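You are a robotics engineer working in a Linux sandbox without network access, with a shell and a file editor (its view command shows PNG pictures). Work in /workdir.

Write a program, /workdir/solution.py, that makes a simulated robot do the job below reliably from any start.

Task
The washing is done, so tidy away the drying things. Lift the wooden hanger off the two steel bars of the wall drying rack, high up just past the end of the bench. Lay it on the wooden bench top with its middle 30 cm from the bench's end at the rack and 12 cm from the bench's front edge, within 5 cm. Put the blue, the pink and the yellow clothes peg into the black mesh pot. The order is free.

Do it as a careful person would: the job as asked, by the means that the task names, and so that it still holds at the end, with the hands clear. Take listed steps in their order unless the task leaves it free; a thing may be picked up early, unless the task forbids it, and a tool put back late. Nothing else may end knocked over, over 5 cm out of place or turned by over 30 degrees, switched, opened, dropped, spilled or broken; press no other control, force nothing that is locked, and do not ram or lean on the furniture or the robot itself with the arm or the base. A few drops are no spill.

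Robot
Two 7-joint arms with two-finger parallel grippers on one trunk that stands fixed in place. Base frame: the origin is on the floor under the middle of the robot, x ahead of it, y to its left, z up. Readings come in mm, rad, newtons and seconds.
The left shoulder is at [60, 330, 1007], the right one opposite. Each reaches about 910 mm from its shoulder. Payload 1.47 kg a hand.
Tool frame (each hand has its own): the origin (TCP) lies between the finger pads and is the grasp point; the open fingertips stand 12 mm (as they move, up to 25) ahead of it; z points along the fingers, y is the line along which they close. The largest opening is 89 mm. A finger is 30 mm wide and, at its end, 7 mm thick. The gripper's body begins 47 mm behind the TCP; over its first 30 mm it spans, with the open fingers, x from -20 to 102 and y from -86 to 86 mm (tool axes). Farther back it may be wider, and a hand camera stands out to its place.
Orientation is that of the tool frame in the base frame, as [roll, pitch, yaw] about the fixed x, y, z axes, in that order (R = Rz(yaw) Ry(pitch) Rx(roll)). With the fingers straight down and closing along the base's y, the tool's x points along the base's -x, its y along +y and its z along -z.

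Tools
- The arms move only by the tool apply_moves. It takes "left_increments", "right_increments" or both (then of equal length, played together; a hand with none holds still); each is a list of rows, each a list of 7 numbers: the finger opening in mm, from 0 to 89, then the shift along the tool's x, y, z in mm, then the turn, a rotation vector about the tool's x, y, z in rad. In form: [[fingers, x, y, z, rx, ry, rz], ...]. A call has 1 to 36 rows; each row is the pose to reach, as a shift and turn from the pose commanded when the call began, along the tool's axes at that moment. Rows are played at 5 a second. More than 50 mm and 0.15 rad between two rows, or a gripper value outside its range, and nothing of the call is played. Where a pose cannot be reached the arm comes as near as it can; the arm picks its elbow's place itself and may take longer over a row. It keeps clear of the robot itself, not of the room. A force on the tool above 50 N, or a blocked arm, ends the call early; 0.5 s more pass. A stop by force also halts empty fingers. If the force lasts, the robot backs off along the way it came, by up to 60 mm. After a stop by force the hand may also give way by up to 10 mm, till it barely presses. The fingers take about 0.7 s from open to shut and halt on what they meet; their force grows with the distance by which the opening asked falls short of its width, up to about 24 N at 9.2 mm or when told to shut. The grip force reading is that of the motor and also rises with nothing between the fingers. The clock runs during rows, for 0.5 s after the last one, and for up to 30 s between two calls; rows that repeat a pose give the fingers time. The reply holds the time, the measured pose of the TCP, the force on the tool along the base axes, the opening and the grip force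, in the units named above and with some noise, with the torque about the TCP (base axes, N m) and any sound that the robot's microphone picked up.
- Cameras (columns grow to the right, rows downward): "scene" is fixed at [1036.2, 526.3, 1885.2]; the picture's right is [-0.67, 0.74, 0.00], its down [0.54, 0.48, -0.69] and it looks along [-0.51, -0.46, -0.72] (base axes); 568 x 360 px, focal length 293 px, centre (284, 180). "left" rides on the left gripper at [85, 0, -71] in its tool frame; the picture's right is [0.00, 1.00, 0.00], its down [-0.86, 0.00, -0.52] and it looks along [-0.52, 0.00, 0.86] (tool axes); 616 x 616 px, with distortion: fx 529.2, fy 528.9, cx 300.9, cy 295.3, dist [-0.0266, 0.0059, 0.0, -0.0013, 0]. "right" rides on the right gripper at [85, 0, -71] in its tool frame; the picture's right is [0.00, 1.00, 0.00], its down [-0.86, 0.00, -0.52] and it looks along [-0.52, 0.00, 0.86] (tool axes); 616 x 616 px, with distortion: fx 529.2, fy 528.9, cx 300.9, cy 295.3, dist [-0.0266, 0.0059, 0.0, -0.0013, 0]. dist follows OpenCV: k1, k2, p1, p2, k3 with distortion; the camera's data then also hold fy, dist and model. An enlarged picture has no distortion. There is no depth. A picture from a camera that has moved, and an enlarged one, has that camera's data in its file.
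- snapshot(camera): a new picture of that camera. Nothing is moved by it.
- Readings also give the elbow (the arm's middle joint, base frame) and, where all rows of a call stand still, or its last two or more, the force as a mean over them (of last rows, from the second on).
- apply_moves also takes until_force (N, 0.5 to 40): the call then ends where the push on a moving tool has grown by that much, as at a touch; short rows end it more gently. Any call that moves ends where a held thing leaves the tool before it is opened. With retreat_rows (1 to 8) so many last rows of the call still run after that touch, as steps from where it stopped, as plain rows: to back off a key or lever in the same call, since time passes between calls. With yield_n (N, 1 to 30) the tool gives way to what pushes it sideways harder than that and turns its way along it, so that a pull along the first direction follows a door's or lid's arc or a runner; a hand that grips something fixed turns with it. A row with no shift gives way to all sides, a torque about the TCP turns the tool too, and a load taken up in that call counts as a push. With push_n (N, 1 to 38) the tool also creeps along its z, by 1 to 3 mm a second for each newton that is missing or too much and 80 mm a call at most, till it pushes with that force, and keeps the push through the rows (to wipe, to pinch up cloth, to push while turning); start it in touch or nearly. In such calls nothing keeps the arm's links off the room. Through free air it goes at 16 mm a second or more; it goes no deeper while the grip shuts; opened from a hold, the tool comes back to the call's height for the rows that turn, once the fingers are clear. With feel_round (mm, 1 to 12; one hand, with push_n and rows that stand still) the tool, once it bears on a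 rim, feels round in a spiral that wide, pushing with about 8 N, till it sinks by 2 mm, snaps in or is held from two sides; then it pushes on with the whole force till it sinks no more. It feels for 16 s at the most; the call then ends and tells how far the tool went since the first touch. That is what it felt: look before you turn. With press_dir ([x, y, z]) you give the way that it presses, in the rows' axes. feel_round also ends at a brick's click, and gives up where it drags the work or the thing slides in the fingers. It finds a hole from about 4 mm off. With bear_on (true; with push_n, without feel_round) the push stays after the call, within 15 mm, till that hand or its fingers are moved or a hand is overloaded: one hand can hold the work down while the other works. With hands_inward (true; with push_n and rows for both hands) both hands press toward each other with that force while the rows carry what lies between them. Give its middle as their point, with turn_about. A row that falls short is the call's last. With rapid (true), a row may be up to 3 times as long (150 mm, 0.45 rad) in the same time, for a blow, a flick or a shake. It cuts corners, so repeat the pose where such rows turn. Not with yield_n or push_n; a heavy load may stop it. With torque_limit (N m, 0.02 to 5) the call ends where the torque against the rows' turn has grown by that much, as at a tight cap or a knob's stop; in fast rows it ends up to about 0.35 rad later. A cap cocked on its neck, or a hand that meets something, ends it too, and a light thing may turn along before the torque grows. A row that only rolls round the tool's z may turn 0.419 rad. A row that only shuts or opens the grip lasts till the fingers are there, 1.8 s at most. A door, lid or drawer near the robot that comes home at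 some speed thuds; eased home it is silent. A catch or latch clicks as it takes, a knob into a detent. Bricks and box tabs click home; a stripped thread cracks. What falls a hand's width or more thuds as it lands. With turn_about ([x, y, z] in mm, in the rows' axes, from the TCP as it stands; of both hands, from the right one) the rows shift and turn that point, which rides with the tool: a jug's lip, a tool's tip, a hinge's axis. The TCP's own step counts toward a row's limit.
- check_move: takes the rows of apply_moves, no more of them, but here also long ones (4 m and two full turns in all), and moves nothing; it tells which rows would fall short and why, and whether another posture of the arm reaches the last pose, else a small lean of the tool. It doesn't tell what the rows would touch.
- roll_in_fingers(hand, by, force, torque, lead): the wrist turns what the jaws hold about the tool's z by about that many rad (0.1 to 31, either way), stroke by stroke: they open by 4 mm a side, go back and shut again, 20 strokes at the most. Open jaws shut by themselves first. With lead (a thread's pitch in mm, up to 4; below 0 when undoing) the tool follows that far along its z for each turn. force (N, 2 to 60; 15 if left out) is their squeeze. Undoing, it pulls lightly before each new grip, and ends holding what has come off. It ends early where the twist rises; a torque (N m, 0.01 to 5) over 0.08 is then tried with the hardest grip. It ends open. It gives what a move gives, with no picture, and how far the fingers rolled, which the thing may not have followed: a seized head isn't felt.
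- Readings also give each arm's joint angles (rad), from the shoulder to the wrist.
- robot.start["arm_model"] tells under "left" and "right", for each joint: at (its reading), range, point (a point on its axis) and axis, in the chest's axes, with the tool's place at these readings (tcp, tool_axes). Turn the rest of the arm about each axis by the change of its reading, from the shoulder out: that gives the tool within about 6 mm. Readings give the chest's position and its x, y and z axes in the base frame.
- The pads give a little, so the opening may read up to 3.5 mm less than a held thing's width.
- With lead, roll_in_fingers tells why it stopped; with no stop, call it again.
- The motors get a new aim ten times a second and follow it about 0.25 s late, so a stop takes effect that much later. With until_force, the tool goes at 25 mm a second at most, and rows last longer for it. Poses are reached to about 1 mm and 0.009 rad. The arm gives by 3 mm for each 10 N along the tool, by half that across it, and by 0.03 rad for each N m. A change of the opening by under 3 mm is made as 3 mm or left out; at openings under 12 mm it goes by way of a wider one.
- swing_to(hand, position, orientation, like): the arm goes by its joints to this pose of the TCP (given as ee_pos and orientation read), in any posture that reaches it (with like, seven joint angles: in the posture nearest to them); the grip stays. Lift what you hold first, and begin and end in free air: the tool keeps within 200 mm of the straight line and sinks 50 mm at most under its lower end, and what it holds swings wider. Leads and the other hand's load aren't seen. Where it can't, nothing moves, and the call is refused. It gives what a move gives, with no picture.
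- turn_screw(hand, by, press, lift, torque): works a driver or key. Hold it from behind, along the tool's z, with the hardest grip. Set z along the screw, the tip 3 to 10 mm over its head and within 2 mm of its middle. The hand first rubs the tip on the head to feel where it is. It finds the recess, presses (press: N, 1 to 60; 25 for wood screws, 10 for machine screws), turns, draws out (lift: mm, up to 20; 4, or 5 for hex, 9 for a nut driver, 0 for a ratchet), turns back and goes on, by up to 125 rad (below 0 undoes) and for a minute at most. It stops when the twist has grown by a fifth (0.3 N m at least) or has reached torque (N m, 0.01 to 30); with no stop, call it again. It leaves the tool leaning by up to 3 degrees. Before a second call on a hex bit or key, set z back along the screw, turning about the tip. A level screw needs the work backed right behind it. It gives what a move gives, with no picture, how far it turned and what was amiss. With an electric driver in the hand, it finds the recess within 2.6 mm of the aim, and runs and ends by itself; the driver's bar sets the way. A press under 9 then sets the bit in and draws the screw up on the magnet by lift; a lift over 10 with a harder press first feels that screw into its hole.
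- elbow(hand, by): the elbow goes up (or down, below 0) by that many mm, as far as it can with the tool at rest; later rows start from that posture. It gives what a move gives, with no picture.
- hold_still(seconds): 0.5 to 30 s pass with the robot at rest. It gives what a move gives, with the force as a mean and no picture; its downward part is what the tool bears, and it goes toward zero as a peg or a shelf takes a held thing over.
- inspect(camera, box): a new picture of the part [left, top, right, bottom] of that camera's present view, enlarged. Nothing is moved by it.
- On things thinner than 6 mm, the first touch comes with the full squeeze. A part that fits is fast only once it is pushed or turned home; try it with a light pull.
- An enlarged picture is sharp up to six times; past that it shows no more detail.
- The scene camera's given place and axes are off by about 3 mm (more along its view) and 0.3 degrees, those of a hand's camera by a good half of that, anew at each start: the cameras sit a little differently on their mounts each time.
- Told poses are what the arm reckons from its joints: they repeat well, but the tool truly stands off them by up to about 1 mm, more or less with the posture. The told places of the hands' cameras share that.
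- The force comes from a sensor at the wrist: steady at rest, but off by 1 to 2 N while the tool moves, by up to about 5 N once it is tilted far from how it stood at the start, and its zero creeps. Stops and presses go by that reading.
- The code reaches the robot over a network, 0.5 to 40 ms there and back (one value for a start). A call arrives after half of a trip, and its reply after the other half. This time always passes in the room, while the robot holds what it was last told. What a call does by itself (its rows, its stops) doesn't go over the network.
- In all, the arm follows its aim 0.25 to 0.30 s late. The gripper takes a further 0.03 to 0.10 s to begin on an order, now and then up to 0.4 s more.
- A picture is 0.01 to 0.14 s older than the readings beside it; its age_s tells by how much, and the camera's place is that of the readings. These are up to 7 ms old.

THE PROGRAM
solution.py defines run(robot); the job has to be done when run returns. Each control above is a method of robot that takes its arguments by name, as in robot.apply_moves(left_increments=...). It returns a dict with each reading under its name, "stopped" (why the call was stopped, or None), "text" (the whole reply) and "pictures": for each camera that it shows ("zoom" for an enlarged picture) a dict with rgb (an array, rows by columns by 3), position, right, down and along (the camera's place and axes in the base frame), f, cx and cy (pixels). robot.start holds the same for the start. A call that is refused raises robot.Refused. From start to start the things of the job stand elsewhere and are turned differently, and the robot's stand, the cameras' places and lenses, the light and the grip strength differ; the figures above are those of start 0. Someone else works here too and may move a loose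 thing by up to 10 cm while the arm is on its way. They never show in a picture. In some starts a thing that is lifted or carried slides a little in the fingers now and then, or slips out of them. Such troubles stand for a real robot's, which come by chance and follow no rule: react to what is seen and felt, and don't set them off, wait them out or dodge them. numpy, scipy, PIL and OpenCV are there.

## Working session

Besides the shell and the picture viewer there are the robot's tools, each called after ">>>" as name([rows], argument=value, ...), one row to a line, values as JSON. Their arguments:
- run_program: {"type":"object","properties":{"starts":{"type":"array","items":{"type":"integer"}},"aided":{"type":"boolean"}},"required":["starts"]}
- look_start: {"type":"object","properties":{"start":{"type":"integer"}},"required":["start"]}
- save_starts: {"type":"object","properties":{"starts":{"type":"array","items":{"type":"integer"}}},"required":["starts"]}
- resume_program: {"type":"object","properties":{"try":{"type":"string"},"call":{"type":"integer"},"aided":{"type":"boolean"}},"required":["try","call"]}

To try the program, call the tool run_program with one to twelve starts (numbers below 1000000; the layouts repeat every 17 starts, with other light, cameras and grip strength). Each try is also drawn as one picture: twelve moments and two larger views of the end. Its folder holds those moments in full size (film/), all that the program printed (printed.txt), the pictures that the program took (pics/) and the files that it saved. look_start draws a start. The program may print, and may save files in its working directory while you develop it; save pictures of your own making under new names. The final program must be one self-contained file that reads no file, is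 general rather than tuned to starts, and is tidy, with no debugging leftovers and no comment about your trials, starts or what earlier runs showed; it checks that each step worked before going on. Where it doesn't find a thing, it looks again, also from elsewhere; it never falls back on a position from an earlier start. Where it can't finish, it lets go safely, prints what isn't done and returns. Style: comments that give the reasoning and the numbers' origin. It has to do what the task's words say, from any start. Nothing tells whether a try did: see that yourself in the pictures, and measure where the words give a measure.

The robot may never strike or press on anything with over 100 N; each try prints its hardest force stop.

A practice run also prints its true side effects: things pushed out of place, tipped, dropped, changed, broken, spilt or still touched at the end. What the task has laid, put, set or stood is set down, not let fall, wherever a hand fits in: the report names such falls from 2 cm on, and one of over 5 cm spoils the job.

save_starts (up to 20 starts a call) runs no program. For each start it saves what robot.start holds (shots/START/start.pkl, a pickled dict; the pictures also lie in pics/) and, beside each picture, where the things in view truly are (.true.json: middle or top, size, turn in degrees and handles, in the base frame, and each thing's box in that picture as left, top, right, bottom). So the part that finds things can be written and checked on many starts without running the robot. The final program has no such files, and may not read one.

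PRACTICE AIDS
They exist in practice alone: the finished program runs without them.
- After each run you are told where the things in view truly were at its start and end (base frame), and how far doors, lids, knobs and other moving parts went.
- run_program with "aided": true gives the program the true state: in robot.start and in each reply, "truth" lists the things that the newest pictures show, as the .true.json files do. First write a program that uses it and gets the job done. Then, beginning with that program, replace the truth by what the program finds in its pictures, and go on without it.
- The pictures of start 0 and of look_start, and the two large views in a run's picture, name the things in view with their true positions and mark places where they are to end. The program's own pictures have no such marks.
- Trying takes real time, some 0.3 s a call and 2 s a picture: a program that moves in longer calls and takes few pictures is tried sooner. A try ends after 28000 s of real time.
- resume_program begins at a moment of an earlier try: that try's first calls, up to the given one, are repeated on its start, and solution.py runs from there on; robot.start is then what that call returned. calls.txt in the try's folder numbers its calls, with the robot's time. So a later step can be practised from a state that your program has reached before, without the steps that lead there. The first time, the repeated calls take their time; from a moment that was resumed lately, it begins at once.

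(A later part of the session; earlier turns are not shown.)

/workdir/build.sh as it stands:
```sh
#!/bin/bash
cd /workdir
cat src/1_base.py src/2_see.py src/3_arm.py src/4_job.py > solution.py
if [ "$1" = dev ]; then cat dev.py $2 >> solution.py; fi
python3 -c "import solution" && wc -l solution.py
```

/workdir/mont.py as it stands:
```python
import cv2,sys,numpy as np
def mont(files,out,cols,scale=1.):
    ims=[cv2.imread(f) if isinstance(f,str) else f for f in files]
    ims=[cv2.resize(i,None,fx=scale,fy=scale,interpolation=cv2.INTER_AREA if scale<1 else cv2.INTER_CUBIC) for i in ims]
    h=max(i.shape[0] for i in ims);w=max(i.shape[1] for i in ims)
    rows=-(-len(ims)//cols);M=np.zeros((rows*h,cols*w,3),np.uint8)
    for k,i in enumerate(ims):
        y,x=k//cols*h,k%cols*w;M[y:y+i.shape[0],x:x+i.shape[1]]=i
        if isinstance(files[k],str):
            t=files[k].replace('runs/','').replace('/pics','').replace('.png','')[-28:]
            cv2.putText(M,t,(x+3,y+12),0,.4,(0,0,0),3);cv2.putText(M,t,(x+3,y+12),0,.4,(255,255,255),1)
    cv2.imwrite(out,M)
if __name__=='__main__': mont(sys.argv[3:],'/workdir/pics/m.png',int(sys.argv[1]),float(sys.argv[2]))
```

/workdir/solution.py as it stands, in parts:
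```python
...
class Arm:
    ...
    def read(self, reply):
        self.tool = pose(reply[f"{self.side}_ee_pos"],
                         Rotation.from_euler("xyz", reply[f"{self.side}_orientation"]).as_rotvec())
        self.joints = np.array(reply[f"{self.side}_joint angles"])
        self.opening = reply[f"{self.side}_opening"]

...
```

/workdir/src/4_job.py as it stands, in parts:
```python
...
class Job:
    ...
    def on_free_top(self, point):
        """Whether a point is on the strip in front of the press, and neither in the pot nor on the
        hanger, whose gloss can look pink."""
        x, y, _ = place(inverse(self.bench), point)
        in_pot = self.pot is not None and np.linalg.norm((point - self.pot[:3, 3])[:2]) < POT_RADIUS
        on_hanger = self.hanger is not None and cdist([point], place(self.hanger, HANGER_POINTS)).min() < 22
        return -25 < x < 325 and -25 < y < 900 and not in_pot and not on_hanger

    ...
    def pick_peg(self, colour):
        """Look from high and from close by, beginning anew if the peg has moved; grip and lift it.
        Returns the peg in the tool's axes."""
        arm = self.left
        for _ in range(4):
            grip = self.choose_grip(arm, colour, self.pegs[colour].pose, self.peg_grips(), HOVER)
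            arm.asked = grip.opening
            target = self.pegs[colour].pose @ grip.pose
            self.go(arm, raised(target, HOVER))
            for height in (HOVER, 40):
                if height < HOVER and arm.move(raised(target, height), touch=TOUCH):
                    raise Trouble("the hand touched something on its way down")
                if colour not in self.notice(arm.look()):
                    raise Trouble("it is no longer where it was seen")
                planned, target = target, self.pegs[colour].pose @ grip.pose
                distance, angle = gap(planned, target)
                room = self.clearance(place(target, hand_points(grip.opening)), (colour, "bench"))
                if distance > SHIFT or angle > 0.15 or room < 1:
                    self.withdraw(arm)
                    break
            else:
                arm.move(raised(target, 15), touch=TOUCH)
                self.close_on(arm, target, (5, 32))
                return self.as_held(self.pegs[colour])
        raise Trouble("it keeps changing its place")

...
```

```bash
cd /workdir && grep -n -B22 -A25 "no longer" runs/024_start6009/log.txt | cut -c1-200; ls runs/024_start6009/pics | head -50
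```

```text
76->> drop_in_pot pink
77-      [39] t83.5 l n14 [ 761.3  260.9 1054.1] op22.8 F[-0.2, 0.1, -0.2] q[0.202, 0.557, -0.162, 1.154, 0.106, 1.086, -0.052] 
78-      [40] snap left
79-   peg_in_hand pink Peg [ 0.  -0.  27.3] rot[180.    0.1   0. ] flat  (0.0s)
80-   find_pot (0.86, [814.3 253.6 850. ] rot[  0.    0.  -44.7])  (0.3s)
81-      [41] t85.5 l n5 [ 777.9  257.5 1008.1] op22.8 F[0.2, 0.2, 0.0] q[0.199, 0.637, -0.154, 1.154, 0.11, 1.012, -0.052] 
82-      [42] snap left
83-   peg_in_hand pink Peg [ 0.   0.  27.3] rot[180.    0.1   0. ] flat  (0.0s)
84-   find_pot (0.80, [815.8 254.2 850. ] rot[  0.    0.  -44.7])  (0.2s)
85-      [43] t87.0 l n4 [808.4 255.8 992.8] op22.8 F[0.1, 0.2, -0.2] q[0.171, 0.798, -0.143, 0.932, 0.12, 1.068, -0.049] 
86-      [44] t89.4 l n3 [808.1 255.1 958.1] op22.8 F[0.3, 0.2, -0.1] q[0.178, 0.794, -0.14, 1.037, 0.122, 0.967, -0.052] 
87-      [45] t91.1 l n5 [808.1 255.1 958.1] op31.5 F[0.2, 0.2, -0.1] q[0.178, 0.794, -0.14, 1.037, 0.122, 0.967, -0.052] 
88-      [46] t92.5 l n4 [808.3 254.7 991.7] op31.5 F[0.2, 0.1, 0.1] q[0.171, 0.799, -0.14, 0.934, 0.117, 1.066, -0.045] 
89-      [47] t94.0 l n5 [ 761.5  261.2 1053.6] op31.5 F[0.1, 0.2, -0.2] q[0.195, 0.56, -0.15, 1.147, 0.094, 1.091, -0.045] 
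90-      [48] t96.6 l n10 [ 791.2  279.5 1046.1] op31.5 F[0.1, 0.2, -0.1] q[-0.106, 0.653, 0.119, 1.072, 0.356, 1.054, -0.929] 
91-      [49] snap left
92-   find_pot (0.77, [816.4 256.  850. ] rot[  0.    0.  -44.7])  (0.3s)
93-   colours_in_pot {'blue', 'pink'}  (0.0s)
94->> put_away yellow
95-   choose_grip yellow ([ 0.  0. 27.] rot[180.   0.   0.], 44.00)  (0.4s)
96-      [50] t100.8 l n14 [ 430.7  183.6 1012.8] op43.5 F[0.2, 0.2, 0.2] q[0.124, -0.271, 0.225, 2.182, 0.065, 1.225, -0.696] 
97-      [51] snap left
98:The yellow peg: it is no longer where it was seen.
99->> survey
100-      [52] t104.1 l n12 [ 339.5   17.1 1276.1] op43.5 F[0.1, 0.3, 0.2] q[0.227, -0.536, 0.384, 1.798, 0.288, 1.304, -0.168] 
101-      [53] snap left
102-      [54] t106.2 l n7 [ 445.3  124.8 1274.1] op43.5 F[0.2, 0.1, -0.1] q[0.183, -0.407, 0.136, 1.744, 0.297, 1.316, -0.461] 
103-      [55] snap left
104-      [56] t108.2 l n7 [ 550.1  229.7 1275.3] op43.5 F[0.1, 0.3, 0.0] q[0.112, -0.131, -0.066, 1.473, 0.353, 1.393, -0.724] 
105-      [57] snap left
106-      [58] t110.2 l n7 [ 655.5  337.1 1276.3] op43.5 F[0.1, 0.2, -0.2] q[-0.087, 0.361, -0.178, 0.833, 0.525, 1.628, -0.908] 
107-      [59] snap left
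108-   find_pot (0.72, [814.4 256.1 850. ] rot[  0.    0.  -44.7])  (0.3s)
109-   find_pot (0.71, [815.  257.2 850. ] rot[  0.    0.  -44.7])  (0.2s)
110-   find_hanger (0.00, [ 494.4 -221.1  855.5] rot[  0.    0.  165.3])  (0.3s)
111-   find_hanger (0.00, [781.7  51.7 855.5] rot[ 0.   0.  55.2])  (0.3s)
112-   find_hanger (0.00, [ 553.5 -161.4  855.5] rot[ 0.   0.  65.3])  (0.3s)
113-   find_hanger (0.00, [824.   94.3 855.5] rot[ 0.   0.  25.2])  (0.3s)
114-   find_peg yellow Peg [681.8 208.3 850. ] rot[ 0.  0. 74.] flat  (0.1s)
115-   find_pot (0.72, [814.4 256.1 850. ] rot[  0.    0.  -44.7])  (0.2s)
116-   find_peg yellow Peg [682.8 208.9 850. ] rot[ 0.  0. 74.] flat  (0.1s)
117-   find_pot (0.71, [815.  257.2 850. ] rot[  0.    0.  -44.7])  (0.2s)
118-   find_peg yellow Peg [682.6 209.7 850. ] rot[ 0.  0. 74.] flat  (0.1s)
119->> put_away yellow
120-   choose_grip yellow ([ 0.  0. 27.] rot[180.   0.   0.], 44.00)  (0.4s)
121-      [60] t119.8 l n24 [ 682.   210.7 1010.9] op43.5 F[0.2, 0.0, 0.3] q[0.431, 0.634, -0.405, 1.072, 0.232, 1.484, 1.368] 
122-      [61] snap left
123-   find_peg yellow Peg [683.5 203.6 850. ] rot[ 0.  0. 74.] flat  (0.1s)
000_left.json
000_left.png
000_right.json
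000_right.png
000_scene.json
000_scene.png
004_left.json
004_left.png
007_left.json
007_left.png
009_left.json
009_left.png
011_left.json
011_left.png
017_left.json
017_left.png
020_left.json
020_left.png
028_left.json
028_left.png
030_left.json
030_left.png
039_left.json
039_left.png
041_left.json
041_left.png
044_left.json
044_left.png
052_left.json
052_left.png
054_left.json
054_left.png
063_left.json
063_left.png
065_left.json
065_left.png
068_left.json
068_left.png
070_left.json
070_left.png
072_left.json
072_left.png
075_left.json
075_left.png
078_left.json
078_left.png
080_left.json
080_left.png
088_left.json
088_left.png
```

```bash
cd /workdir && grep -n "find_peg\|>>" runs/024_start6009/log.txt | head -24 | cut -c1-200; python3 mont.py 2 1 runs/024_start6009/pics/004_left.png runs/024_start6009/pics/007_left.png runs/024_start6009/pics/009_left.png runs/024_start6009/pics/011_left.png; sed -n 1,200p src/2_see.py
```

```text
12:>> survey
21:   find_peg blue Peg [484.9  89.3 850. ] rot[  0.   0. 123.] flat  (0.1s)
22:   find_peg blue Peg [485.8  89.4 850. ] rot[  0.   0. 123.] flat  (0.2s)
23:   find_peg pink Peg [638.4 317.1 850. ] rot[  0.   0. -67.] flat  (0.2s)
24:   find_peg yellow Peg [681.9 208.7 850. ] rot[ 0.  0. 74.] flat  (0.2s)
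26:   find_peg blue Peg [486.1  90.6 850. ] rot[  0.   0. 123.] flat  (0.2s)
27:   find_peg pink Peg [639.  316.7 850. ] rot[  0.   0. -67.] flat  (0.1s)
28:   find_peg yellow Peg [682.5 208.8 850. ] rot[ 0.  0. 74.] flat  (0.1s)
30:   find_peg blue Peg [486.2  90.3 850. ] rot[  0.   0. 123.] flat  (0.1s)
31:   find_peg pink Peg [639.4 316.3 850. ] rot[  0.   0. -67.] flat  (0.1s)
32:   find_peg yellow Peg [682.5 209.3 850. ] rot[ 0.  0. 74.] flat  (0.1s)
33:>> put_away blue
37:   find_peg blue Peg [486.3  89.8 850. ] rot[  0.   0. 123.] flat  (0.1s)
40:   find_peg blue Peg [485.9  90.6 850. ] rot[  0.   0. 123.] flat  (0.2s)
41:   find_peg yellow Peg [431.2 183.2 850. ] rot[  0.   0. -58.] ON-ARM  (0.1s)
46:>> drop_in_pot blue
64:>> put_away pink
68:   find_peg pink Peg [640.3 317.2 850. ] rot[  0.   0. -67.] flat  (0.1s)
71:   find_peg pink Peg [640.3 316.5 850. ] rot[  0.   0. -68.] flat  (0.1s)
76:>> drop_in_pot pink
94:>> put_away yellow
99:>> survey
114:   find_peg yellow Peg [681.8 208.3 850. ] rot[ 0.  0. 74.] flat  (0.1s)
116:   find_peg yellow Peg [682.8 208.9 850. ] rot[ 0.  0. 74.] flat  (0.1s)
# ---------------------------------------------------------------- pictures

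WHITE = (-0.14, 0.35)       # redness and blueness of white, grey and black, measured against the wood


def ramp(value, low, high):
    return np.clip((value - low) / (high - low), 0, 1).astype(np.float32)


class View:
    """One picture of a hand camera, with colours made independent of light and exposure."""

    def __init__(self, picture, tool, opening):
        self.camera = picture
        self.position = np.array(picture["position"], float)
        self.axes = np.column_stack([picture["right"], picture["down"], picture["along"]])
        self.log = np.log(cv2.GaussianBlur(picture["rgb"].astype(np.float32), (0, 0), 0.8) + 8)

        covered = np.zeros(self.log.shape[:2], np.uint8)
        for side in (-1, 1):
            outline = cv2.convexHull(self.project(place(tool, finger_corners(opening, side))).astype(np.int32))
            cv2.fillConvexPoly(covered, outline, 1)
        self.free = cv2.dilate(covered, np.ones((15, 15), np.uint8)) == 0

        # Bench, floor and wall fill the brighter part of any picture and are all beige. Red / green,
        # blue / green and brightness are taken as logarithms, relative to that beige.
        red, green, blue = np.moveaxis(self.log, 2, 0)
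        beige = self.free & (green >= np.percentile(green[self.free], 40))
        self.redness, self.blueness, self.light = (
            value - np.median(value[beige]) for value in (red - green, blue - green, green))

    def project(self, points):
        local = (points - self.position) @ self.axes
        depth = np.maximum(local[..., 2], 1.0)
        x, y = np.clip(local[..., 0] / depth, -1.5, 1.5), np.clip(local[..., 1] / depth, -1.5, 1.5)
        k1, k2, p1, p2, k3 = self.camera.get("dist", (0, 0, 0, 0, 0))
        square = x * x + y * y
        scale = 1 + square * (k1 + square * (k2 + square * k3))
        x, y = (x * scale + 2 * p1 * x * y + p2 * (square + 2 * x * x),
                y * scale + 2 * p2 * x * y + p1 * (square + 2 * y * y))
        focal = self.camera["f"]
        return np.stack([self.camera["cx"] + focal * x,
                         self.camera["cy"] + self.camera.get("fy", focal) * y], -1)

    def on_level(self, pixel, height):
        """Where a pixel's ray meets this height. Distortion, a few pixels, is left out."""
        ray = self.axes @ [pixel[0] - self.camera["cx"], pixel[1] - self.camera["cy"], self.camera["f"]]
        return self.position + ray * (height - self.position[2]) / min(ray[2], -1e-6)

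    def sample(self, image, points):
        """The image's values at an n x m array of points; NaN off the picture or on a finger."""
        image = image.astype(np.float32)
        image[~self.free] = np.nan
        return cv2.remap(image, self.project(points).astype(np.float32), None, cv2.INTER_LINEAR,
                         borderMode=cv2.BORDER_CONSTANT, borderValue=(np.nan,) * 3)

    def without_glare(self):
        """Redness and blueness as they would be without the lamp's reflection. It washes all that lies
        level out toward white, by a share that the wood nearby tells."""
        wood = (self.free & (self.light > -0.4) & (np.abs(self.blueness - 0.1) < 0.2)).astype(np.float32)
        nearby = cv2.blur(wood * self.blueness, (61, 61)) / (cv2.blur(wood, (61, 61)) + 0.02)
        share = np.clip(nearby / WHITE[1], 0, 0.65)
        return [(value - share * white) / (1 - share) for value, white in zip((self.redness, self.blueness), WHITE)]

    def likeness(self, kind, glare=False, shade=False):
        """0 to 1 for each pixel. The ramps lie in the gaps between the things' measured (redness,
        blueness): wood from (0, 0) to (.25, -.15) in shade, blue (-.6, .8), pink (.1, .4), yellow (-.1, -.75)."""
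        red, blue = self.without_glare() if glare else (self.redness, self.blueness)
        light = self.light + (1.2 if shade else 0)      # between the fingers a third of the light is left
        if kind == "blue":
            return ramp(blue - red, 0.52, 0.74) * ramp(-red, 0.06, 0.18) * ramp(light + blue, -0.9, -0.5)
        if kind == "pink":
            return ramp(blue + 0.9 * red, 0.17, 0.32) * ramp(red, -0.14, -0.04) * ramp(light + 1.5 * red, -0.75, -0.45)
        if kind == "yellow":
            return ramp(-blue - red, 0.17, 0.35) * ramp(light, -1.3, -0.9)
        if kind == "pot":                       # dark and grey, whereas shade on wood stays warm
            return ramp(blue - light, 0.5, 1.1)
        # The hanger is dark red-brown; the towel beside it is as red, but lighter.
        wood = ramp(red + 0.5 * blue, 0.1, 0.25) * ramp(-light, 0.5, 0.85)
        return cv2.morphologyEx(wood, cv2.MORPH_CLOSE, np.ones((5, 5), np.uint8))     # fills streaks of gloss


class Pattern:
    """Points on a thing and points just beside it, to be matched against a likeness image."""

    def __init__(self, inside, outside, needed):
        """A match with less than the `needed` share of the points in view is marked down."""
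        self.inside, self.points, self.needed = inside, np.vstack([inside, outside]), needed

    def scores(self, view, likeness, frame, shifts, yaw=0.0):
        """How well it matches at each of these shifts in the frame's plane; 1 is perfect."""
        points = place(frame @ pose(turn=(0, 0, yaw)), self.points)
        values = view.sample(likeness, (shifts @ frame[:3, :2].T)[:, None] + points)
        seen, values = ~np.isnan(values), np.nan_to_num(values)
        on, off = (values[:, part].sum(1) / np.maximum(seen[:, part].sum(1), 1)
                   for part in (slice(len(self.inside)), slice(len(self.inside), None)))
        return (on - off) * np.minimum(1, seen.mean(1) / self.needed) ** 2

    def search(self, view, likeness, frame, shifts, yaws):
        """The best (score, pose) among these shifts and yaws."""
        table = np.array([self.scores(view, likeness, frame, shifts, yaw) for yaw in yaws])
        row, column = np.unravel_index(table.argmax(), table.shape)
        return table.max(), frame @ pose((*shifts[column], 0), (0, 0, yaws[row]))

    def polish(self, view, likeness, frame, reach, degrees):
        """The same search nearby, in steps a sixth of the reach."""
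        steps = span(reach, reach / 6)
        yaws = np.radians(span(degrees, degrees / 6)) if degrees else [0.0]
        return self.search(view, likeness, frame, grid(steps, steps), yaws)


def both_sides(points, axis):
    mirror = np.ones(3)
    mirror[axis] = -1
    return np.vstack([points, points * mirror])


def peg_line(xs, ys, zs):
    return both_sides(np.column_stack(np.broadcast_arrays(xs, ys, zs)), 1)


# A peg is a V, 60 mm long, 8 mm wide at its jaws (x = -30) and 27 mm at its handles. Its origin is
# on the surface under its middle. After a fall it may lie on one arm, as a bar 10 mm wide.
PEG_X = np.linspace(-28, 28, 15)
PEG_EDGE = np.interp(PEG_X, (-30, 30), (4, 13.3))
PEG_FLAT = Pattern(
    np.vstack([peg_line(PEG_X, PEG_EDGE - 1.5, PEG_HEIGHT),
               peg_line([-9, -6, 6, 9, 12], [4, 4.5, 5.5, 6, 7], PEG_HEIGHT)]),
    np.vstack([peg_line(PEG_X, PEG_EDGE + 5, 6), peg_line([-34, -34, 34, 34, 20, 26], [1, 4, 10, 13, 1, 3], 7)]), 0.9)
PEG_ON_ARM = Pattern(
    peg_line(PEG_X, 2.5, 2 * PEG_EDGE),
    np.vstack([peg_line(PEG_X, 11, PEG_EDGE), peg_line([-35, -38, 36, 39], 2, [4, 4, 14, 14])]), 0.9)


class Peg(namedtuple("Peg", "pose pattern")):
    def skin(self):
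        """Points round its upper and its lower face."""
        upper = self.pattern.inside * (1.07, 1.1, 1)
        return place(self.pose, np.vstack([upper, upper * (1, 1, 0)]))


# The pot's mesh lets the bench shine through; its wire rim and its floor are solid black.
POT_RIM = circle(POT_RADIUS - 1.7, POT_HEIGHT - 1.5, 48)
POT_WHOLE = Pattern(np.vstack([POT_RIM, circle(20, 4, 8), circle(33, 4, 24)]),
                    np.vstack([circle(POT_RADIUS + 5, POT_HEIGHT, 48), circle(POT_RADIUS + 6, 0, 24)]), 0.75)
POT_MOUTH = Pattern(POT_RIM, np.vstack([circle(POT_RADIUS + 1.7, POT_HEIGHT - 1.5, 48),
                                        circle(POT_RADIUS - 5.5, POT_HEIGHT - 1.5, 24)]), 0.5)


def bow_edge(corners, outward, xs):
    """Points on an edge of the bow, with the directions that lead out of the wood."""
    ys, ahead, behind = (np.interp(xs + step, corners[:, 0], corners[:, 1]) for step in (0, 2, -2))
    normals = outward * np.column_stack([behind - ahead, np.full(len(xs), 4.0), np.zeros(len(xs))])
    return (both_sides(np.column_stack([xs, ys, np.zeros(len(xs))]), 0),
            both_sides(normals / np.linalg.norm(normals, axis=1, keepdims=True), 0))


def bar_edge(outward):
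    points = grid(span(150, 20), [TROUSER_BAR_Y + outward * TROUSER_BAR_RADIUS], [0])
    return points, np.tile([0.0, outward, 0.0], (len(points), 1))


HANGER_EDGE, HANGER_NORMAL = (np.vstack(part) for part in zip(
    bow_edge(BOW_OUTER, 1, np.arange(8, 168, 8.0)), bow_edge(BOW_INNER, -1, np.arange(4, 150, 8.0)),
    bar_edge(1), bar_edge(-1)))
ON_BOW = HANGER_EDGE[:, 1] > TROUSER_BAR_Y + 10
HANGER = Pattern((HANGER_EDGE - 9 * HANGER_NORMAL)[ON_BOW][::2], (HANGER_EDGE + 11 * HANGER_NORMAL)[ON_BOW][::2], 0.6)
HANGER_POINTS = np.vstack([HANGER_EDGE, circle(23, 0, 12) + (0, 70, 0),       # with hook and tips
                           both_sides(np.array([(176, -60, 0), (167, -78, 0), (TROUSER_BAR_END, -92, 0)]), 0)])


def bench_corner(views, guess, reach, yaws, step):
    """(score, frame) of the best right-angled corner near the guess, at the bench's height.

    The pictures are laid on that height and the darkest value of each spot is kept. The top is light
    in all of them. The floor is as light, but the robot's foot and the shadows on the floor pass behind
    the edges as the camera moves, so that each stretch of edge has something dark behind it once."""
    length, count = int(250 / step), int(2 * reach / step)
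    ticks = (np.arange(count + length + 2) - 1) * step - reach
    sheet = grid(ticks, ticks, [0]).reshape(len(ticks), len(ticks), 3)
    best = (-1.0, guess)
    for yaw in yaws:
        frame = guess @ pose(turn=(0, 0, yaw))
        dark = np.fmax.reduce([view.sample(view.blueness - view.light, place(frame, sheet)) for view in views])
        wood = (dark < 1.2).astype(np.float32)          # wood in shade reaches 1, the foot 1.7
        scores = cv2.blur(wood[1:-1, 1:-1], (length, length), anchor=(0, 0))[:count, :count] ** 4
        for jump, size in (((dark[:-2] - dark[2:])[:, 1:-1] * wood[2:, 1:-1], (length, 1)),
                           ((dark[:, :-2] - dark[:, 2:])[1:-1] * wood[1:-1, 2:], (1, length))):
            jump = np.fmax(jump - 0.1, 0)               # the grain jumps by less than that
            scores *= np.sqrt(np.abs(cv2.blur(jump / (jump + 0.2), size, anchor=(0, 0))[:count, :count]))
        i, j = np.unravel_index(scores.argmax(), scores.shape)
        if scores[i, j] > best[0]:
            best = (scores[i, j], frame @ pose((ticks[i + 1], ticks[j + 1], 0)))
    return best


def find_bench(views, guess):
    """The bench frame, if its corner lies within 200 mm and 24 degrees of the guess; else None."""
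    frame = bench_corner(views, guess, 200, np.radians(span(24, 1.0)), 3.0)[1]
    score, frame = bench_corner(views, frame, 12, np.radians(span(1.5, 0.25)), 2.0)
```

View /workdir/pics/m.png

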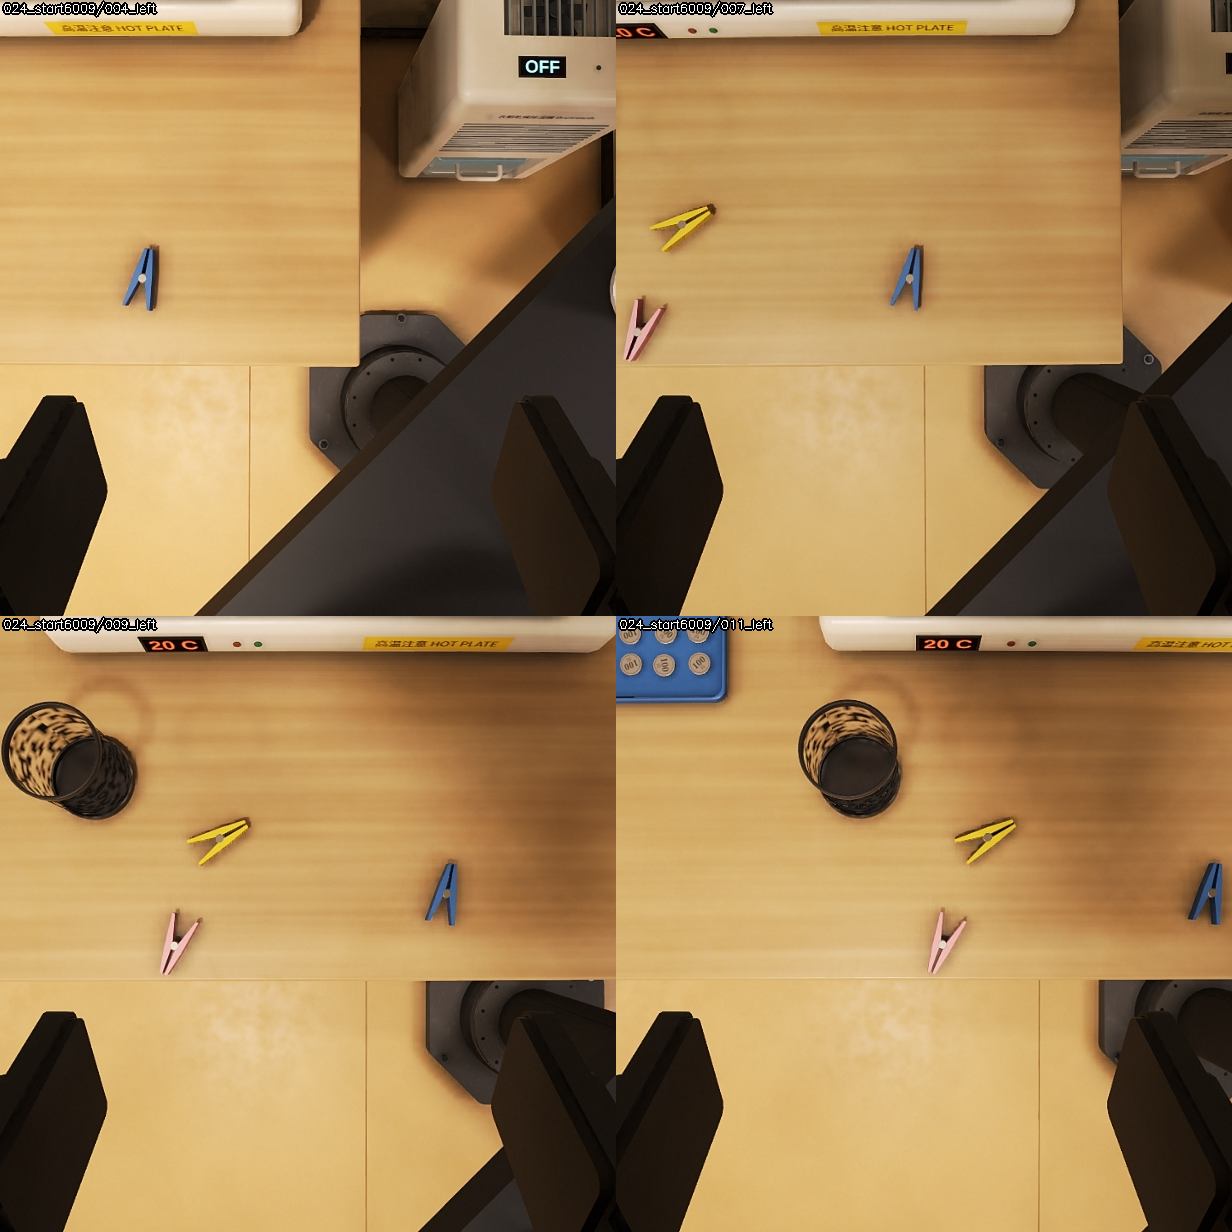

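```bash
cd /workdir && sed -n 200,330p src/2_see.py; cat t3.py; cat tp.py; cat ds.py
```

```text
    score, frame = bench_corner(views, frame, 12, np.radians(span(1.5, 0.25)), 2.0)
    return frame if score > 0.3 else None


def find_pot(view, frame, xs, ys):
    """(score, pose) of the pot, looked for at these shifts from a frame on the bench top."""
    likeness = view.likeness("pot")
    blurred = cv2.GaussianBlur(likeness, (0, 0), 1.5)
    found = POT_WHOLE.search(view, blurred, frame, grid(xs, ys), [0.0])[1]
    score, found = POT_WHOLE.polish(view, likeness, found, 4, 0)
    return score, POT_MOUTH.polish(view, likeness, found, 3, 0)[1]


def find_peg(view, colour, height, possible, known=None):
    """The peg of this colour on the bench, where possible(point) allows; None unless it is in plain view.
    In strong glare only its rim keeps its colour, which will do where the peg is `known` to lie."""
    likeness = view.likeness(colour, glare=True)
    blurred = cv2.GaussianBlur(likeness, (0, 0), 1.2)
    patches = cv2.morphologyEx(((likeness > 0.5) & view.free).astype(np.uint8), cv2.MORPH_CLOSE,
                               np.ones((9, 9), np.uint8))
    _, _, stats, centres = cv2.connectedComponentsWithStats(patches)
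    whole = (stats[:, :2] > 0).all(1) & (stats[:, :2] + stats[:, 2:4] < patches.shape[::-1]).all(1)
    sizes = stats[:, 2:4].max(1) * (view.position[2] - height) / view.camera["f"]      # in mm, roughly
    spots = [view.on_level(centres[k], height + PEG_HEIGHT) for k in np.argsort(-stats[:, 4])
             if whole[k] and 15 < sizes[k] < 110]
    for spot in [spot for spot in spots if possible(spot)][:4]:
        matches = []
        # A bar also fits one arm of a V, so it has to fit clearly better than the V does.
        for pattern, handicap in ((PEG_FLAT, 0), (PEG_ON_ARM, 0.15)):
            found = pattern.search(view, likeness, pose((*spot[:2], height)), grid(span(16, 2), span(16, 2)),
                                   np.radians(np.arange(0, 360, 10)))[1]
            score, found = pattern.polish(view, blurred, found, 3, 6)
            matches.append((score - handicap, Peg(found, pattern)))
        score, peg = max(matches, key=FIRST)
        if score > 0.6:
            return peg
    if known is None:
        return None
    score, found = known.pattern.polish(view, blurred, known.pose, 3, 6)
    return known._replace(pose=found) if score > 0.4 else None


def find_held_peg(view, colour, peg):
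    """A peg between the fingers, where it can only slide along itself. Its middle is in deep shade, so
    it counts as having slid only if both of its ends fit clearly better elsewhere."""
    likeness = cv2.dilate(view.likeness(colour, shade=True), np.ones((1, 21), np.uint8))    # 2 mm to each side
    upper, shifts, scores = peg.pattern.inside, grid(span(20, 1), [0]), []
    for side in (-1, 1):
        end = upper[side * upper[:, 0] > 22]
        if side * place(inverse(peg.pose), view.position)[0] > 30:      # the camera sees this end's lower edge
            end = end * (1, 1, 0)
        scores.append(Pattern(end, end + (8 * side, 0, 0), 0.5).scores(view, likeness, peg.pose, shifts))
    scores = np.min(scores, axis=0)
    if scores.max() < max(0.3, scores[len(scores) // 2] + 0.3):
        return peg
    return peg._replace(pose=peg.pose @ pose((*shifts[scores.argmax()], 0)))


def colours_in_pot(view, pot):
    """The pegs that show in the pot, seen from straight above. A peg covers some 700 square mm; a
    seventh of that will do, as one may stand upright or lie under another."""
    spots = grid(span(36, 1.5), span(36, 1.5), [20])
    spots = place(pot, spots[np.linalg.norm(spots[:, :2], axis=1) < 36])[None]
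    return {colour for colour in COLOURS if np.nansum(view.sample(view.likeness(colour), spots)) * 1.5 ** 2 > 100}


def fit_hanger(views, guess, stiffness, reaches):
    """(share of the visible outline that fits, pose): the outline drawn onto the pictures' edges.

    Edges are looked for within each of the `reaches` in turn. `stiffness` holds the pose to the
    guess: six weights, per mm and per degree, in the hanger's axes."""
    likenesses = [view.likeness("hanger") for view in views]
    change, share = np.zeros(6), 0.0

    def moved(change):
        return guess @ pose(change[:3], np.radians(change[3:]))

    def against_outline(change, eyes, rays, index):
        """How far outside the outline each ray passes, with the flank rounded to a 3 mm radius."""
        back = inverse(moved(change))
        eyes, rays = place(back, eyes), rays @ back[:3, :3].T
        slopes = rays / rays[:, 2:]
        normals = HANGER_NORMAL[index]
        outside = ((eyes - slopes * eyes[:, 2:] - HANGER_EDGE[index]) * normals).sum(1)
        return outside - 3.0 * (np.hypot(1, (slopes * normals).sum(1)) - 1)

    for reach in reaches:
        offsets = span(reach + 2, 0.5)
        lines = place(moved(change), HANGER_EDGE[:, None] + offsets[:, None] * HANGER_NORMAL[:, None])
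        eyes, rays, index, visible = [], [], [], 0
        for view, likeness in zip(views, likenesses):
            values = view.sample(likeness, lines)
            seen = ~np.isnan(values).any(1)
            values = np.nan_to_num(values)
            fall = cv2.blur(values[:, :-4] - values[:, 4:], (3, 1))  # from wood to not wood within 2 mm
            at = (fall * (1 - 0.4 * np.abs(offsets[2:-2]) / reach)).argmax(1)
            good = np.flatnonzero(seen & (fall[np.arange(len(at)), at] > 0.4))
            eyes.append(np.tile(view.position, (len(good), 1)))
            rays.append(lines[good, at[good] + 2] - view.position)
            index.append(good)
            visible += seen.sum()
        found = np.vstack(eyes), np.vstack(rays), np.concatenate(index)
        if len(found[2]) < 20:                  # too short a stretch would fit in many poses
            return 0.0, guess
        change = least_squares(lambda c: np.r_[against_outline(c, *found), c * stiffness], change,
                               loss="soft_l1", f_scale=max(0.7, reach / 8)).x
        share = (np.abs(against_outline(change, *found)) < 2).sum() / visible
    return share, moved(change)


def find_hanger(view, frame, xs, ys, stiffness, yaws=range(0, 360, 10)):
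    """(share that fits, pose) of the hanger, looked for in and then near the frame's plane."""
    likeness = cv2.GaussianBlur(view.likeness("hanger"), (0, 0), 4)
    score, found = HANGER.search(view, likeness, frame, grid(xs, ys), np.radians(yaws))
    if score < 0.35:
        return 0.0, found
    return fit_hanger([view], HANGER.polish(view, likeness, found, 9, 6)[1], stiffness, (16, 12, 8, 4, 3))


import ds,solution as S,cv2,numpy as np,sys
from mont import mont
ims=[];lk=[]
for a in sys.argv[1:]:
    r,n,c=a.split(':');l=[l for l in ds.looks('runs/'+r) if l['n']==int(n)][0];v=ds.view(l,S)
    ims.append(l['file']);lk.append(cv2.cvtColor((v.likeness(c,c!="pot")*255*(.3+.7*v.free)).astype(np.uint8),cv2.COLOR_GRAY2BGR))
mont(ims+lk,'pics/m.png',len(ims),min(1,2.4/len(ims)))
"""peg finder recall / false alarms over recorded looks"""
import ds,solution as S,cv2,numpy as np,glob,pickle,sys,time
from cstat import corner
from multiprocessing import Pool
cv2.setNumThreads(1)
def one(run):
    s=int(run.split('start')[1])%17;B=S.pose(corner(s)+850*S.UP,(0,0,-np.pi/4))@S.pose((5,0,0));out=[];n=0;errs=[]
    for l in ds.looks(run):
        if l['side']!='left' or not l['truth'] or l['by'][0] not in('look_down','pick_peg'): continue
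        v=ds.view(l,S);pot=[t['centre'] for t in l['truth'] if t['name']=='pen pot']
        def poss(p):
            x,y,_=S.place(S.inverse(B),p)
            return -25<x<325 and -25<y<900 and not(pot and np.linalg.norm(p[:2]-pot[0][:2])<40)
        T=[t for t in l['truth'] if t['name']=='clothes peg' and t['centre'][2]<868 and poss(np.array(t['centre']))]
        found={c:S.find_peg(v,c,850,poss) for c in S.COLOURS};found={c:p for c,p in found.items() if p}
        for t in T:
            P=S.pose((*t['centre'][:2],850),(0,0,np.radians(t['yaw'])))
            vis=not np.isnan(v.sample(v.light,S.place(P,S.PEG_FLAT.points)[None])).any()
            m=[c for c,p in found.items() if np.linalg.norm(p.pose[:2,3]-P[:2,3])<14]
            if not m:
                if vis: out.append(f"MISS {l['file']} {l['by'][0]} {t['centre']} px{v.project(P[:3,3]).round()}")
                continue
            n+=1
            if len(m)>1: out.append(f"TWICE {l['file']} {m}")
            p=found.pop(m[0]);e=S.inverse(P)@p.pose
            if (p.pattern is not S.PEG_FLAT)!=(t['centre'][2]>856.5): out.append(f"PATTERN {l['file']} {m} {t['centre']} vis{vis}")
            elif l['by'][0]=='pick_peg':
                errs.append((*e[:2,3],np.degrees(S.heading(e))))
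                if np.linalg.norm(e[:2,3])>3.5: out.append(f"CLOSE {l['file']} {m} {e[:2,3].round(1)} {np.degrees(S.heading(e)):.0f} px{v.project(P[:3,3]).round()} dist{np.linalg.norm(l['tool'][:2,3]-P[:2,3]):.0f}")
            elif np.linalg.norm(e[:2,3])>8 or abs(S.heading(e))>.15: out.append(f"OFF {l['file']} {m} {e[:2,3].round(1)} {np.degrees(S.heading(e)):.0f}")
        for c,p in found.items(): out.append(f"FALSE {l['file']} {c} {p.pose[:2,3].round()} {'flat' if p.pattern is S.PEG_FLAT else 'arm'}")
    return out,n,errs
if __name__=='__main__':
    runs=sorted(sum([glob.glob(f'runs/{a}_*') for a in sys.argv[1:]],[]));t=time.time()
    R=Pool(2).map(one,runs,1)
    for o,n,e in R:
        for x in o: print(x.replace('runs/','').replace('/pics',''))
    E=np.array(sum([r[2] for r in R],[]));print('hits',sum(r[1] for r in R),'err mean',E.mean(0).round(1),'max',np.abs(E).max(0).round(1),f't{time.time()-t:.0f}')
"""dataset access: looks(run) -> list of dict(file, side, tool, opening, truth, by)"""
import pickle,glob,json,os,numpy as np,cv2
def looks(run):
    L=pickle.load(open(f'{run}/looks.pkl','rb'))
    files=sorted(f for f in glob.glob(f'{run}/pics/*.png') if not os.path.basename(f).startswith('000_'))
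    assert len(files)==len(L),(run,len(files),len(L))
    for l,f in zip(L,files): l['file']=f;l['run']=run
    return L
def pic(l):
    p=json.load(open(l['file'][:-4]+'.json'));p=p.get('camera',p) if isinstance(p.get('camera'),dict) else p
    p['rgb']=cv2.imread(l['file'])[...,::-1].copy();return p
def view(l,S): return S.View(pic(l),l['tool'],l['opening'])
```

View /workdir/runs/024_start6009/pics/020_left.png

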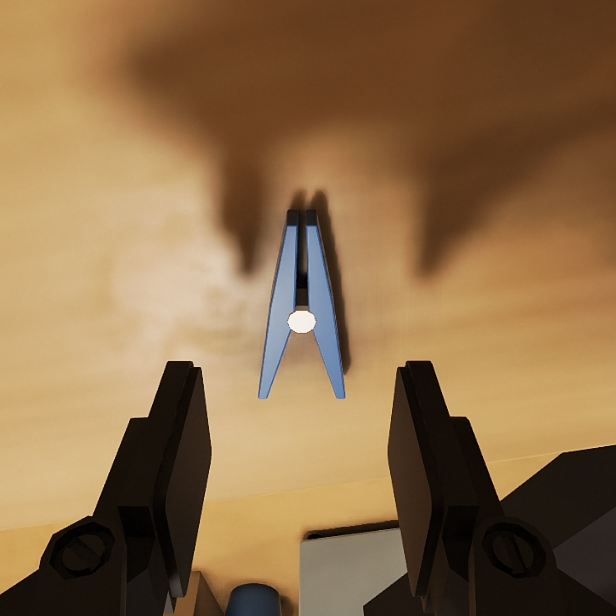

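```bash
cd /workdir && for r in 021_start5002 024_start6002 024_start6005; do echo == $r; grep -A14 "op29\|op30" runs/$r/log.txt | grep " r n" | head -5 | cut -c1-200; done; ls runs/024_start6002/film; cat runs/024_start6002/calls.txt | sed -n 76,84p | cut -c1-300
```

```text
== 021_start5002
      [79] t157.8 r n5 [ 336.4 -302.9 1462. ] op29.6 F[0.3, -0.6, 0.8] q[0.012, -0.536, 0.255, 1.276, -0.382, 1.731, 0.323] 
      [80] t159.9 r n8 [ 335.9 -302.8 1501.3] op29.6 F[-0.1, -0.5, -0.7] q[-0.052, -0.354, 0.351, 0.932, -0.433, 1.89, 0.276] 
      [82] t162.5 r n24 [ 306.3 -201.  1500.7] op0.0 F[0.3, -0.4, -0.4] q[0.091, -0.403, 0.401, 0.96, -0.276, 1.841, 0.202] stopped in row 5 (right hand): the held thing left the tool; the commanded p
      [83] t168.1 r n24 [ 329.5  -77.2 1044.9] op0.0 F[-0.1, -0.2, -0.3] q[0.394, -0.394, 0.297, 2.189, 0.119, 1.332, -0.115] 
      [84] t170.6 r n10 [ 429.5 -329.6 1046. ] op0.0 F[0.1, -0.3, -0.1] q[0.037, -0.37, -0.03, 2.182, -0.012, 1.333, 0.016] 
== 024_start6002
      [78] t157.0 r n5 [ 365.4 -268.8 1456. ] op29.5 F[-0.3, 0.1, 0.2] q[-0.059, -0.524, 0.34, 1.328, -0.358, 1.621, 0.391] 
      [79] t159.2 r n8 [ 365.7 -268.4 1496.1] op29.5 F[-0.3, 0.1, -0.4] q[-0.124, -0.363, 0.442, 1.018, -0.415, 1.768, 0.356] 
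      [81] t161.9 r n24 [ 332.9 -182.2 1497.1] op0.0 F[-0.6, -0.1, 0.1] q[-0.009, -0.396, 0.49, 1.016, -0.293, 1.747, 0.295] stopped in row 5 (right hand): the held thing left the tool; the commanded 
      [82] t167.4 r n24 [ 325.6  -71.7 1045.3] op0.0 F[-0.5, -0.3, 0.2] q[0.382, -0.391, 0.321, 2.178, 0.129, 1.339, -0.124] 
      [83] t170.0 r n10 [ 429.6 -330.3 1046.3] op0.0 F[-0.3, -0.1, 0.3] q[0.017, -0.375, -0.014, 2.187, -0.009, 1.326, 0.009] 
== 024_start6005
      [78] t158.9 r n5 [ 330.4 -306.1 1459.8] op29.5 F[-0.6, -0.6, 1.1] q[0.035, -0.557, 0.25, 1.304, -0.408, 1.733, 0.319] 
      [79] t161.1 r n8 [ 330.7 -305.8 1499.9] op29.5 F[-0.9, -0.5, -0.1] q[-0.03, -0.386, 0.337, 0.979, -0.456, 1.876, 0.269] 
      [81] t167.7 r n24 [ 282.1    0.2 1314.2] op29.5 F[-0.4, -0.6, -0.8] q[0.557, -0.703, 0.297, 1.958, 0.093, 1.07, -0.005] 
      [82] t172.3 r n20 [ 510.2   73.1 1009.5] op29.5 F[-0.2, -0.2, -0.8] q[0.974, 0.07, -0.162, 2.147, 1.34, 0.103, -1.407] 
      [85] t175.0 r n3 [ 512.    74.  1010.7] op29.5 F[-0.3, -0.3, -0.9] q[0.969, 0.075, -0.155, 2.133, 1.412, 0.098, -1.48] 
00_0s.png
01_22s.png
02_39s.png
03_56s.png
04_79s.png
05_99s.png
06_115s.png
07_139s.png
08_167s.png
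09_202s.png
10_230s.png
11_266s.png
76 153.0 s apply_moves
77 155.0 s apply_moves
78 157.0 s apply_moves
79 159.2 s apply_moves
80 159.2 s snapshot
81 161.9 s apply_moves
82 167.4 s apply_moves
83 170.0 s apply_moves
84 175.1 s apply_moves
```

View /workdir/runs/024_start6002/film.png

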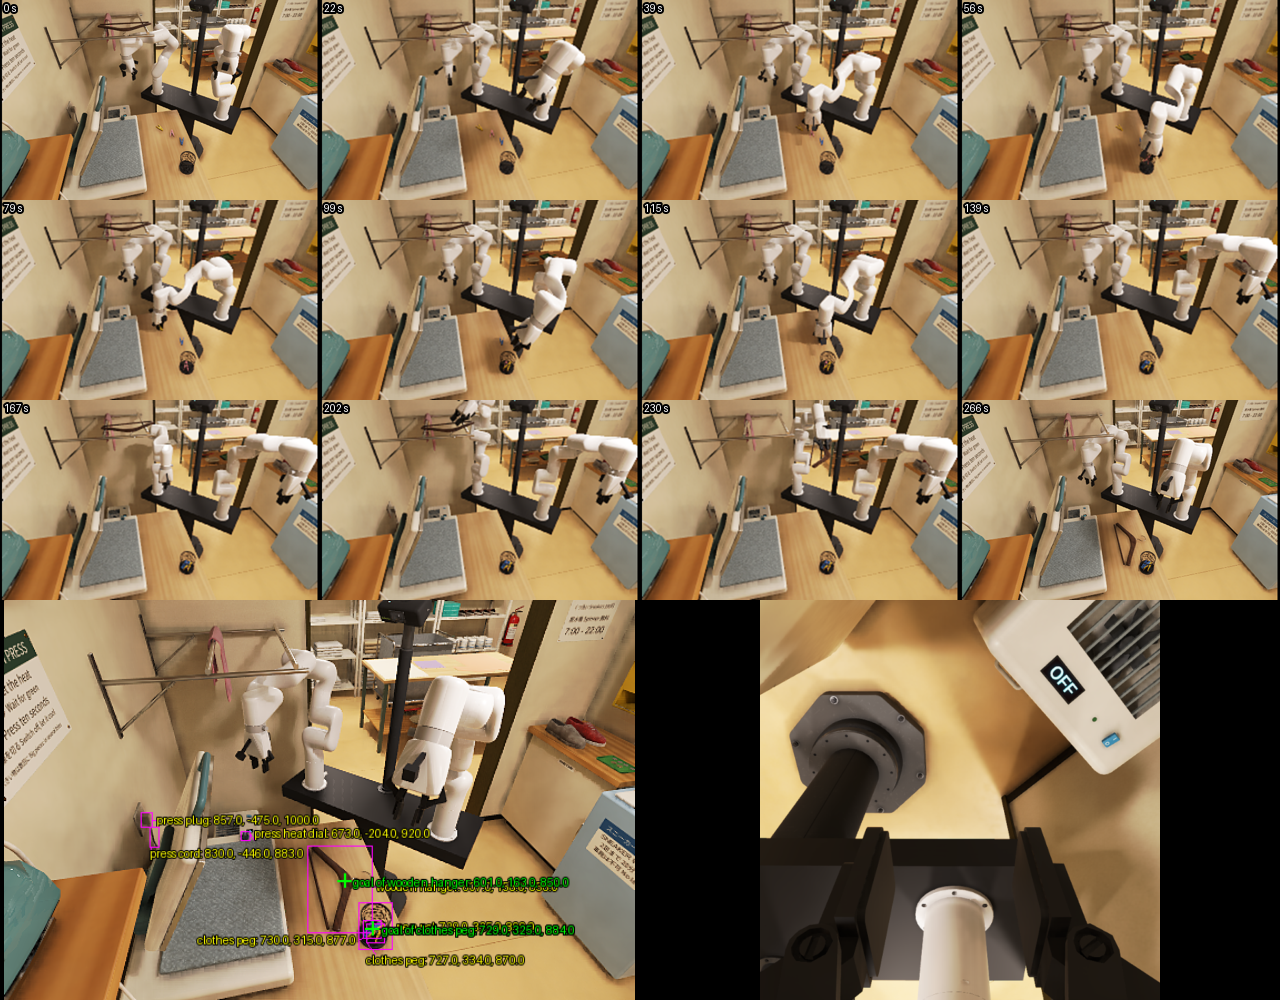

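```bash
cd /workdir && python3 - <<'E'
import re
p='src/4_job.py';s=open(p).read()
old='''        """Whether a point is on the strip in front of the press, and neither in the pot nor on the
        hanger, whose gloss can look pink."""'''
new='''        """Whether a point is on the strip in front of the press, and neither in the pot nor on the
        hanger, whose gloss can look pink. The margin at the edges is small, as the floor looks yellow."""'''
assert old in s;s=s.replace(old,new)
old='return -25 < x < 325 and -25 < y < 900'
assert old in s;s=s.replace(old,'return -10 < x < 325 and -10 < y < 900')
old='''        """Look from high and from close by, beginning anew if the peg has moved; grip and lift it.'''
assert old in s;s=s.replace(old,'''        """Look from high and from close by, beginning anew if the peg has moved, and grip it.''')
open(p,'w').write(s)
E
./build.sh; awk 'length>120{print FILENAME": "FNR": "length}' solution.py; python3 -m pyflakes solution.py 2>&1 | head; python3 - <<'E'
import ast,re,collections
src=open('/workdir/solution.py').read();t=ast.parse(src)
names=[n.name for n in ast.walk(t) if isinstance(n,(ast.FunctionDef,ast.ClassDef))]
for n in t.body:
    if isinstance(n,ast.Assign):
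        names+=[x.id for tt in n.targets for x in ast.walk(tt) if isinstance(x,ast.Name)]
    if isinstance(n,(ast.Import,ast.ImportFrom)): names+=[a.asname or a.name for a in n.names]
print('once:',[n for n in names if len(re.findall(r'\b'+n+r'\b',src))<2])
print(re.findall(r'.*(?:open\(|pickle|truth|trial|start \d|debug|TODO).*',src))
E
sed -i 's/-25<x<325 and -25<y<900/-10<x<325 and -10<y<900/' tp.py; timeout 550 python3 tp.py 012 015 | tail -20
```

```text
1239 solution.py
python3.13: No module named pyflakes
once: ['run']
[]
FALSE 012_start31/084_left.png pink [687. 321.] flat
CLOSE 012_start33/017_left.png ['blue'] [ 3. -2.] -1 px[296. 195.] dist2
CLOSE 012_start42/043_left.png ['pink'] [ 3.3 -1.2] -1 px[298. 306.] dist2
CLOSE 015_start2001/017_left.png ['pink'] [-7.6 -1.2] 1 px[535. 274.] dist126
OFF 015_start2002/031_left.png ['pink'] [-9.6  1.7] -1
CLOSE 015_start2002/039_left.png ['blue'] [-3.7  3.3] -0 px[303. 505.] dist99
CLOSE 015_start2006/017_left.png ['yellow'] [-0.3  4.4] -7 px[428. 322.] dist98
MISS 015_start2007/011_left.png look_down [555.0, 128.0, 855.0] px[518. 255.]
CLOSE 015_start2007/043_left.png ['blue'] [-4.9 -4.7] 1 px[347. 466.] dist185
CLOSE 015_start2007/043_left.png ['yellow'] [-3.4  1.8] 0 px[297. 196.] dist2
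CLOSE 015_start2007/046_left.png ['yellow'] [-4.8  1.4] -1 px[306. 291.] dist4
CLOSE 015_start2008/017_left.png ['blue'] [1.9 3.2] -0 px[300. 196.] dist2
CLOSE 015_start2008/017_left.png ['pink'] [-2.8 -4.8] 0 px[553. 203.] dist119
CLOSE 015_start2008/020_left.png ['blue'] [2.4 3. ] -0 px[313. 303.] dist3
CLOSE 015_start2008/053_left.png ['pink'] [-1.7 -3.1] 0 px[303. 201.] dist5
CLOSE 015_start2008/056_left.png ['pink'] [-0.9 -3.5] 0 px[313. 304.] dist4
CLOSE 015_start2009/017_left.png ['blue'] [-2.3  3.1] -0 px[295. 268.] dist2
MISS 015_start2009/017_left.png pick_peg [511.0, -56.0, 855.0] px[561. 181.]
CLOSE 015_start2009/020_left.png ['blue'] [-2.4  3.1] -0 px[291. 341.] dist3
hits 365 err mean [-0.4 -0.3 -0.1] max [10.   4.8  7. ] t42
```

```bash
cd /workdir && tail -8 solution.py && grep -c "DEV ONLY" solution.py
```

```text
def run(robot):
    job = Job(robot)
    try:
        job.work()
    except job.failures as trouble:
        print(f"Stopped: {trouble}.")
    job.report()
0
```

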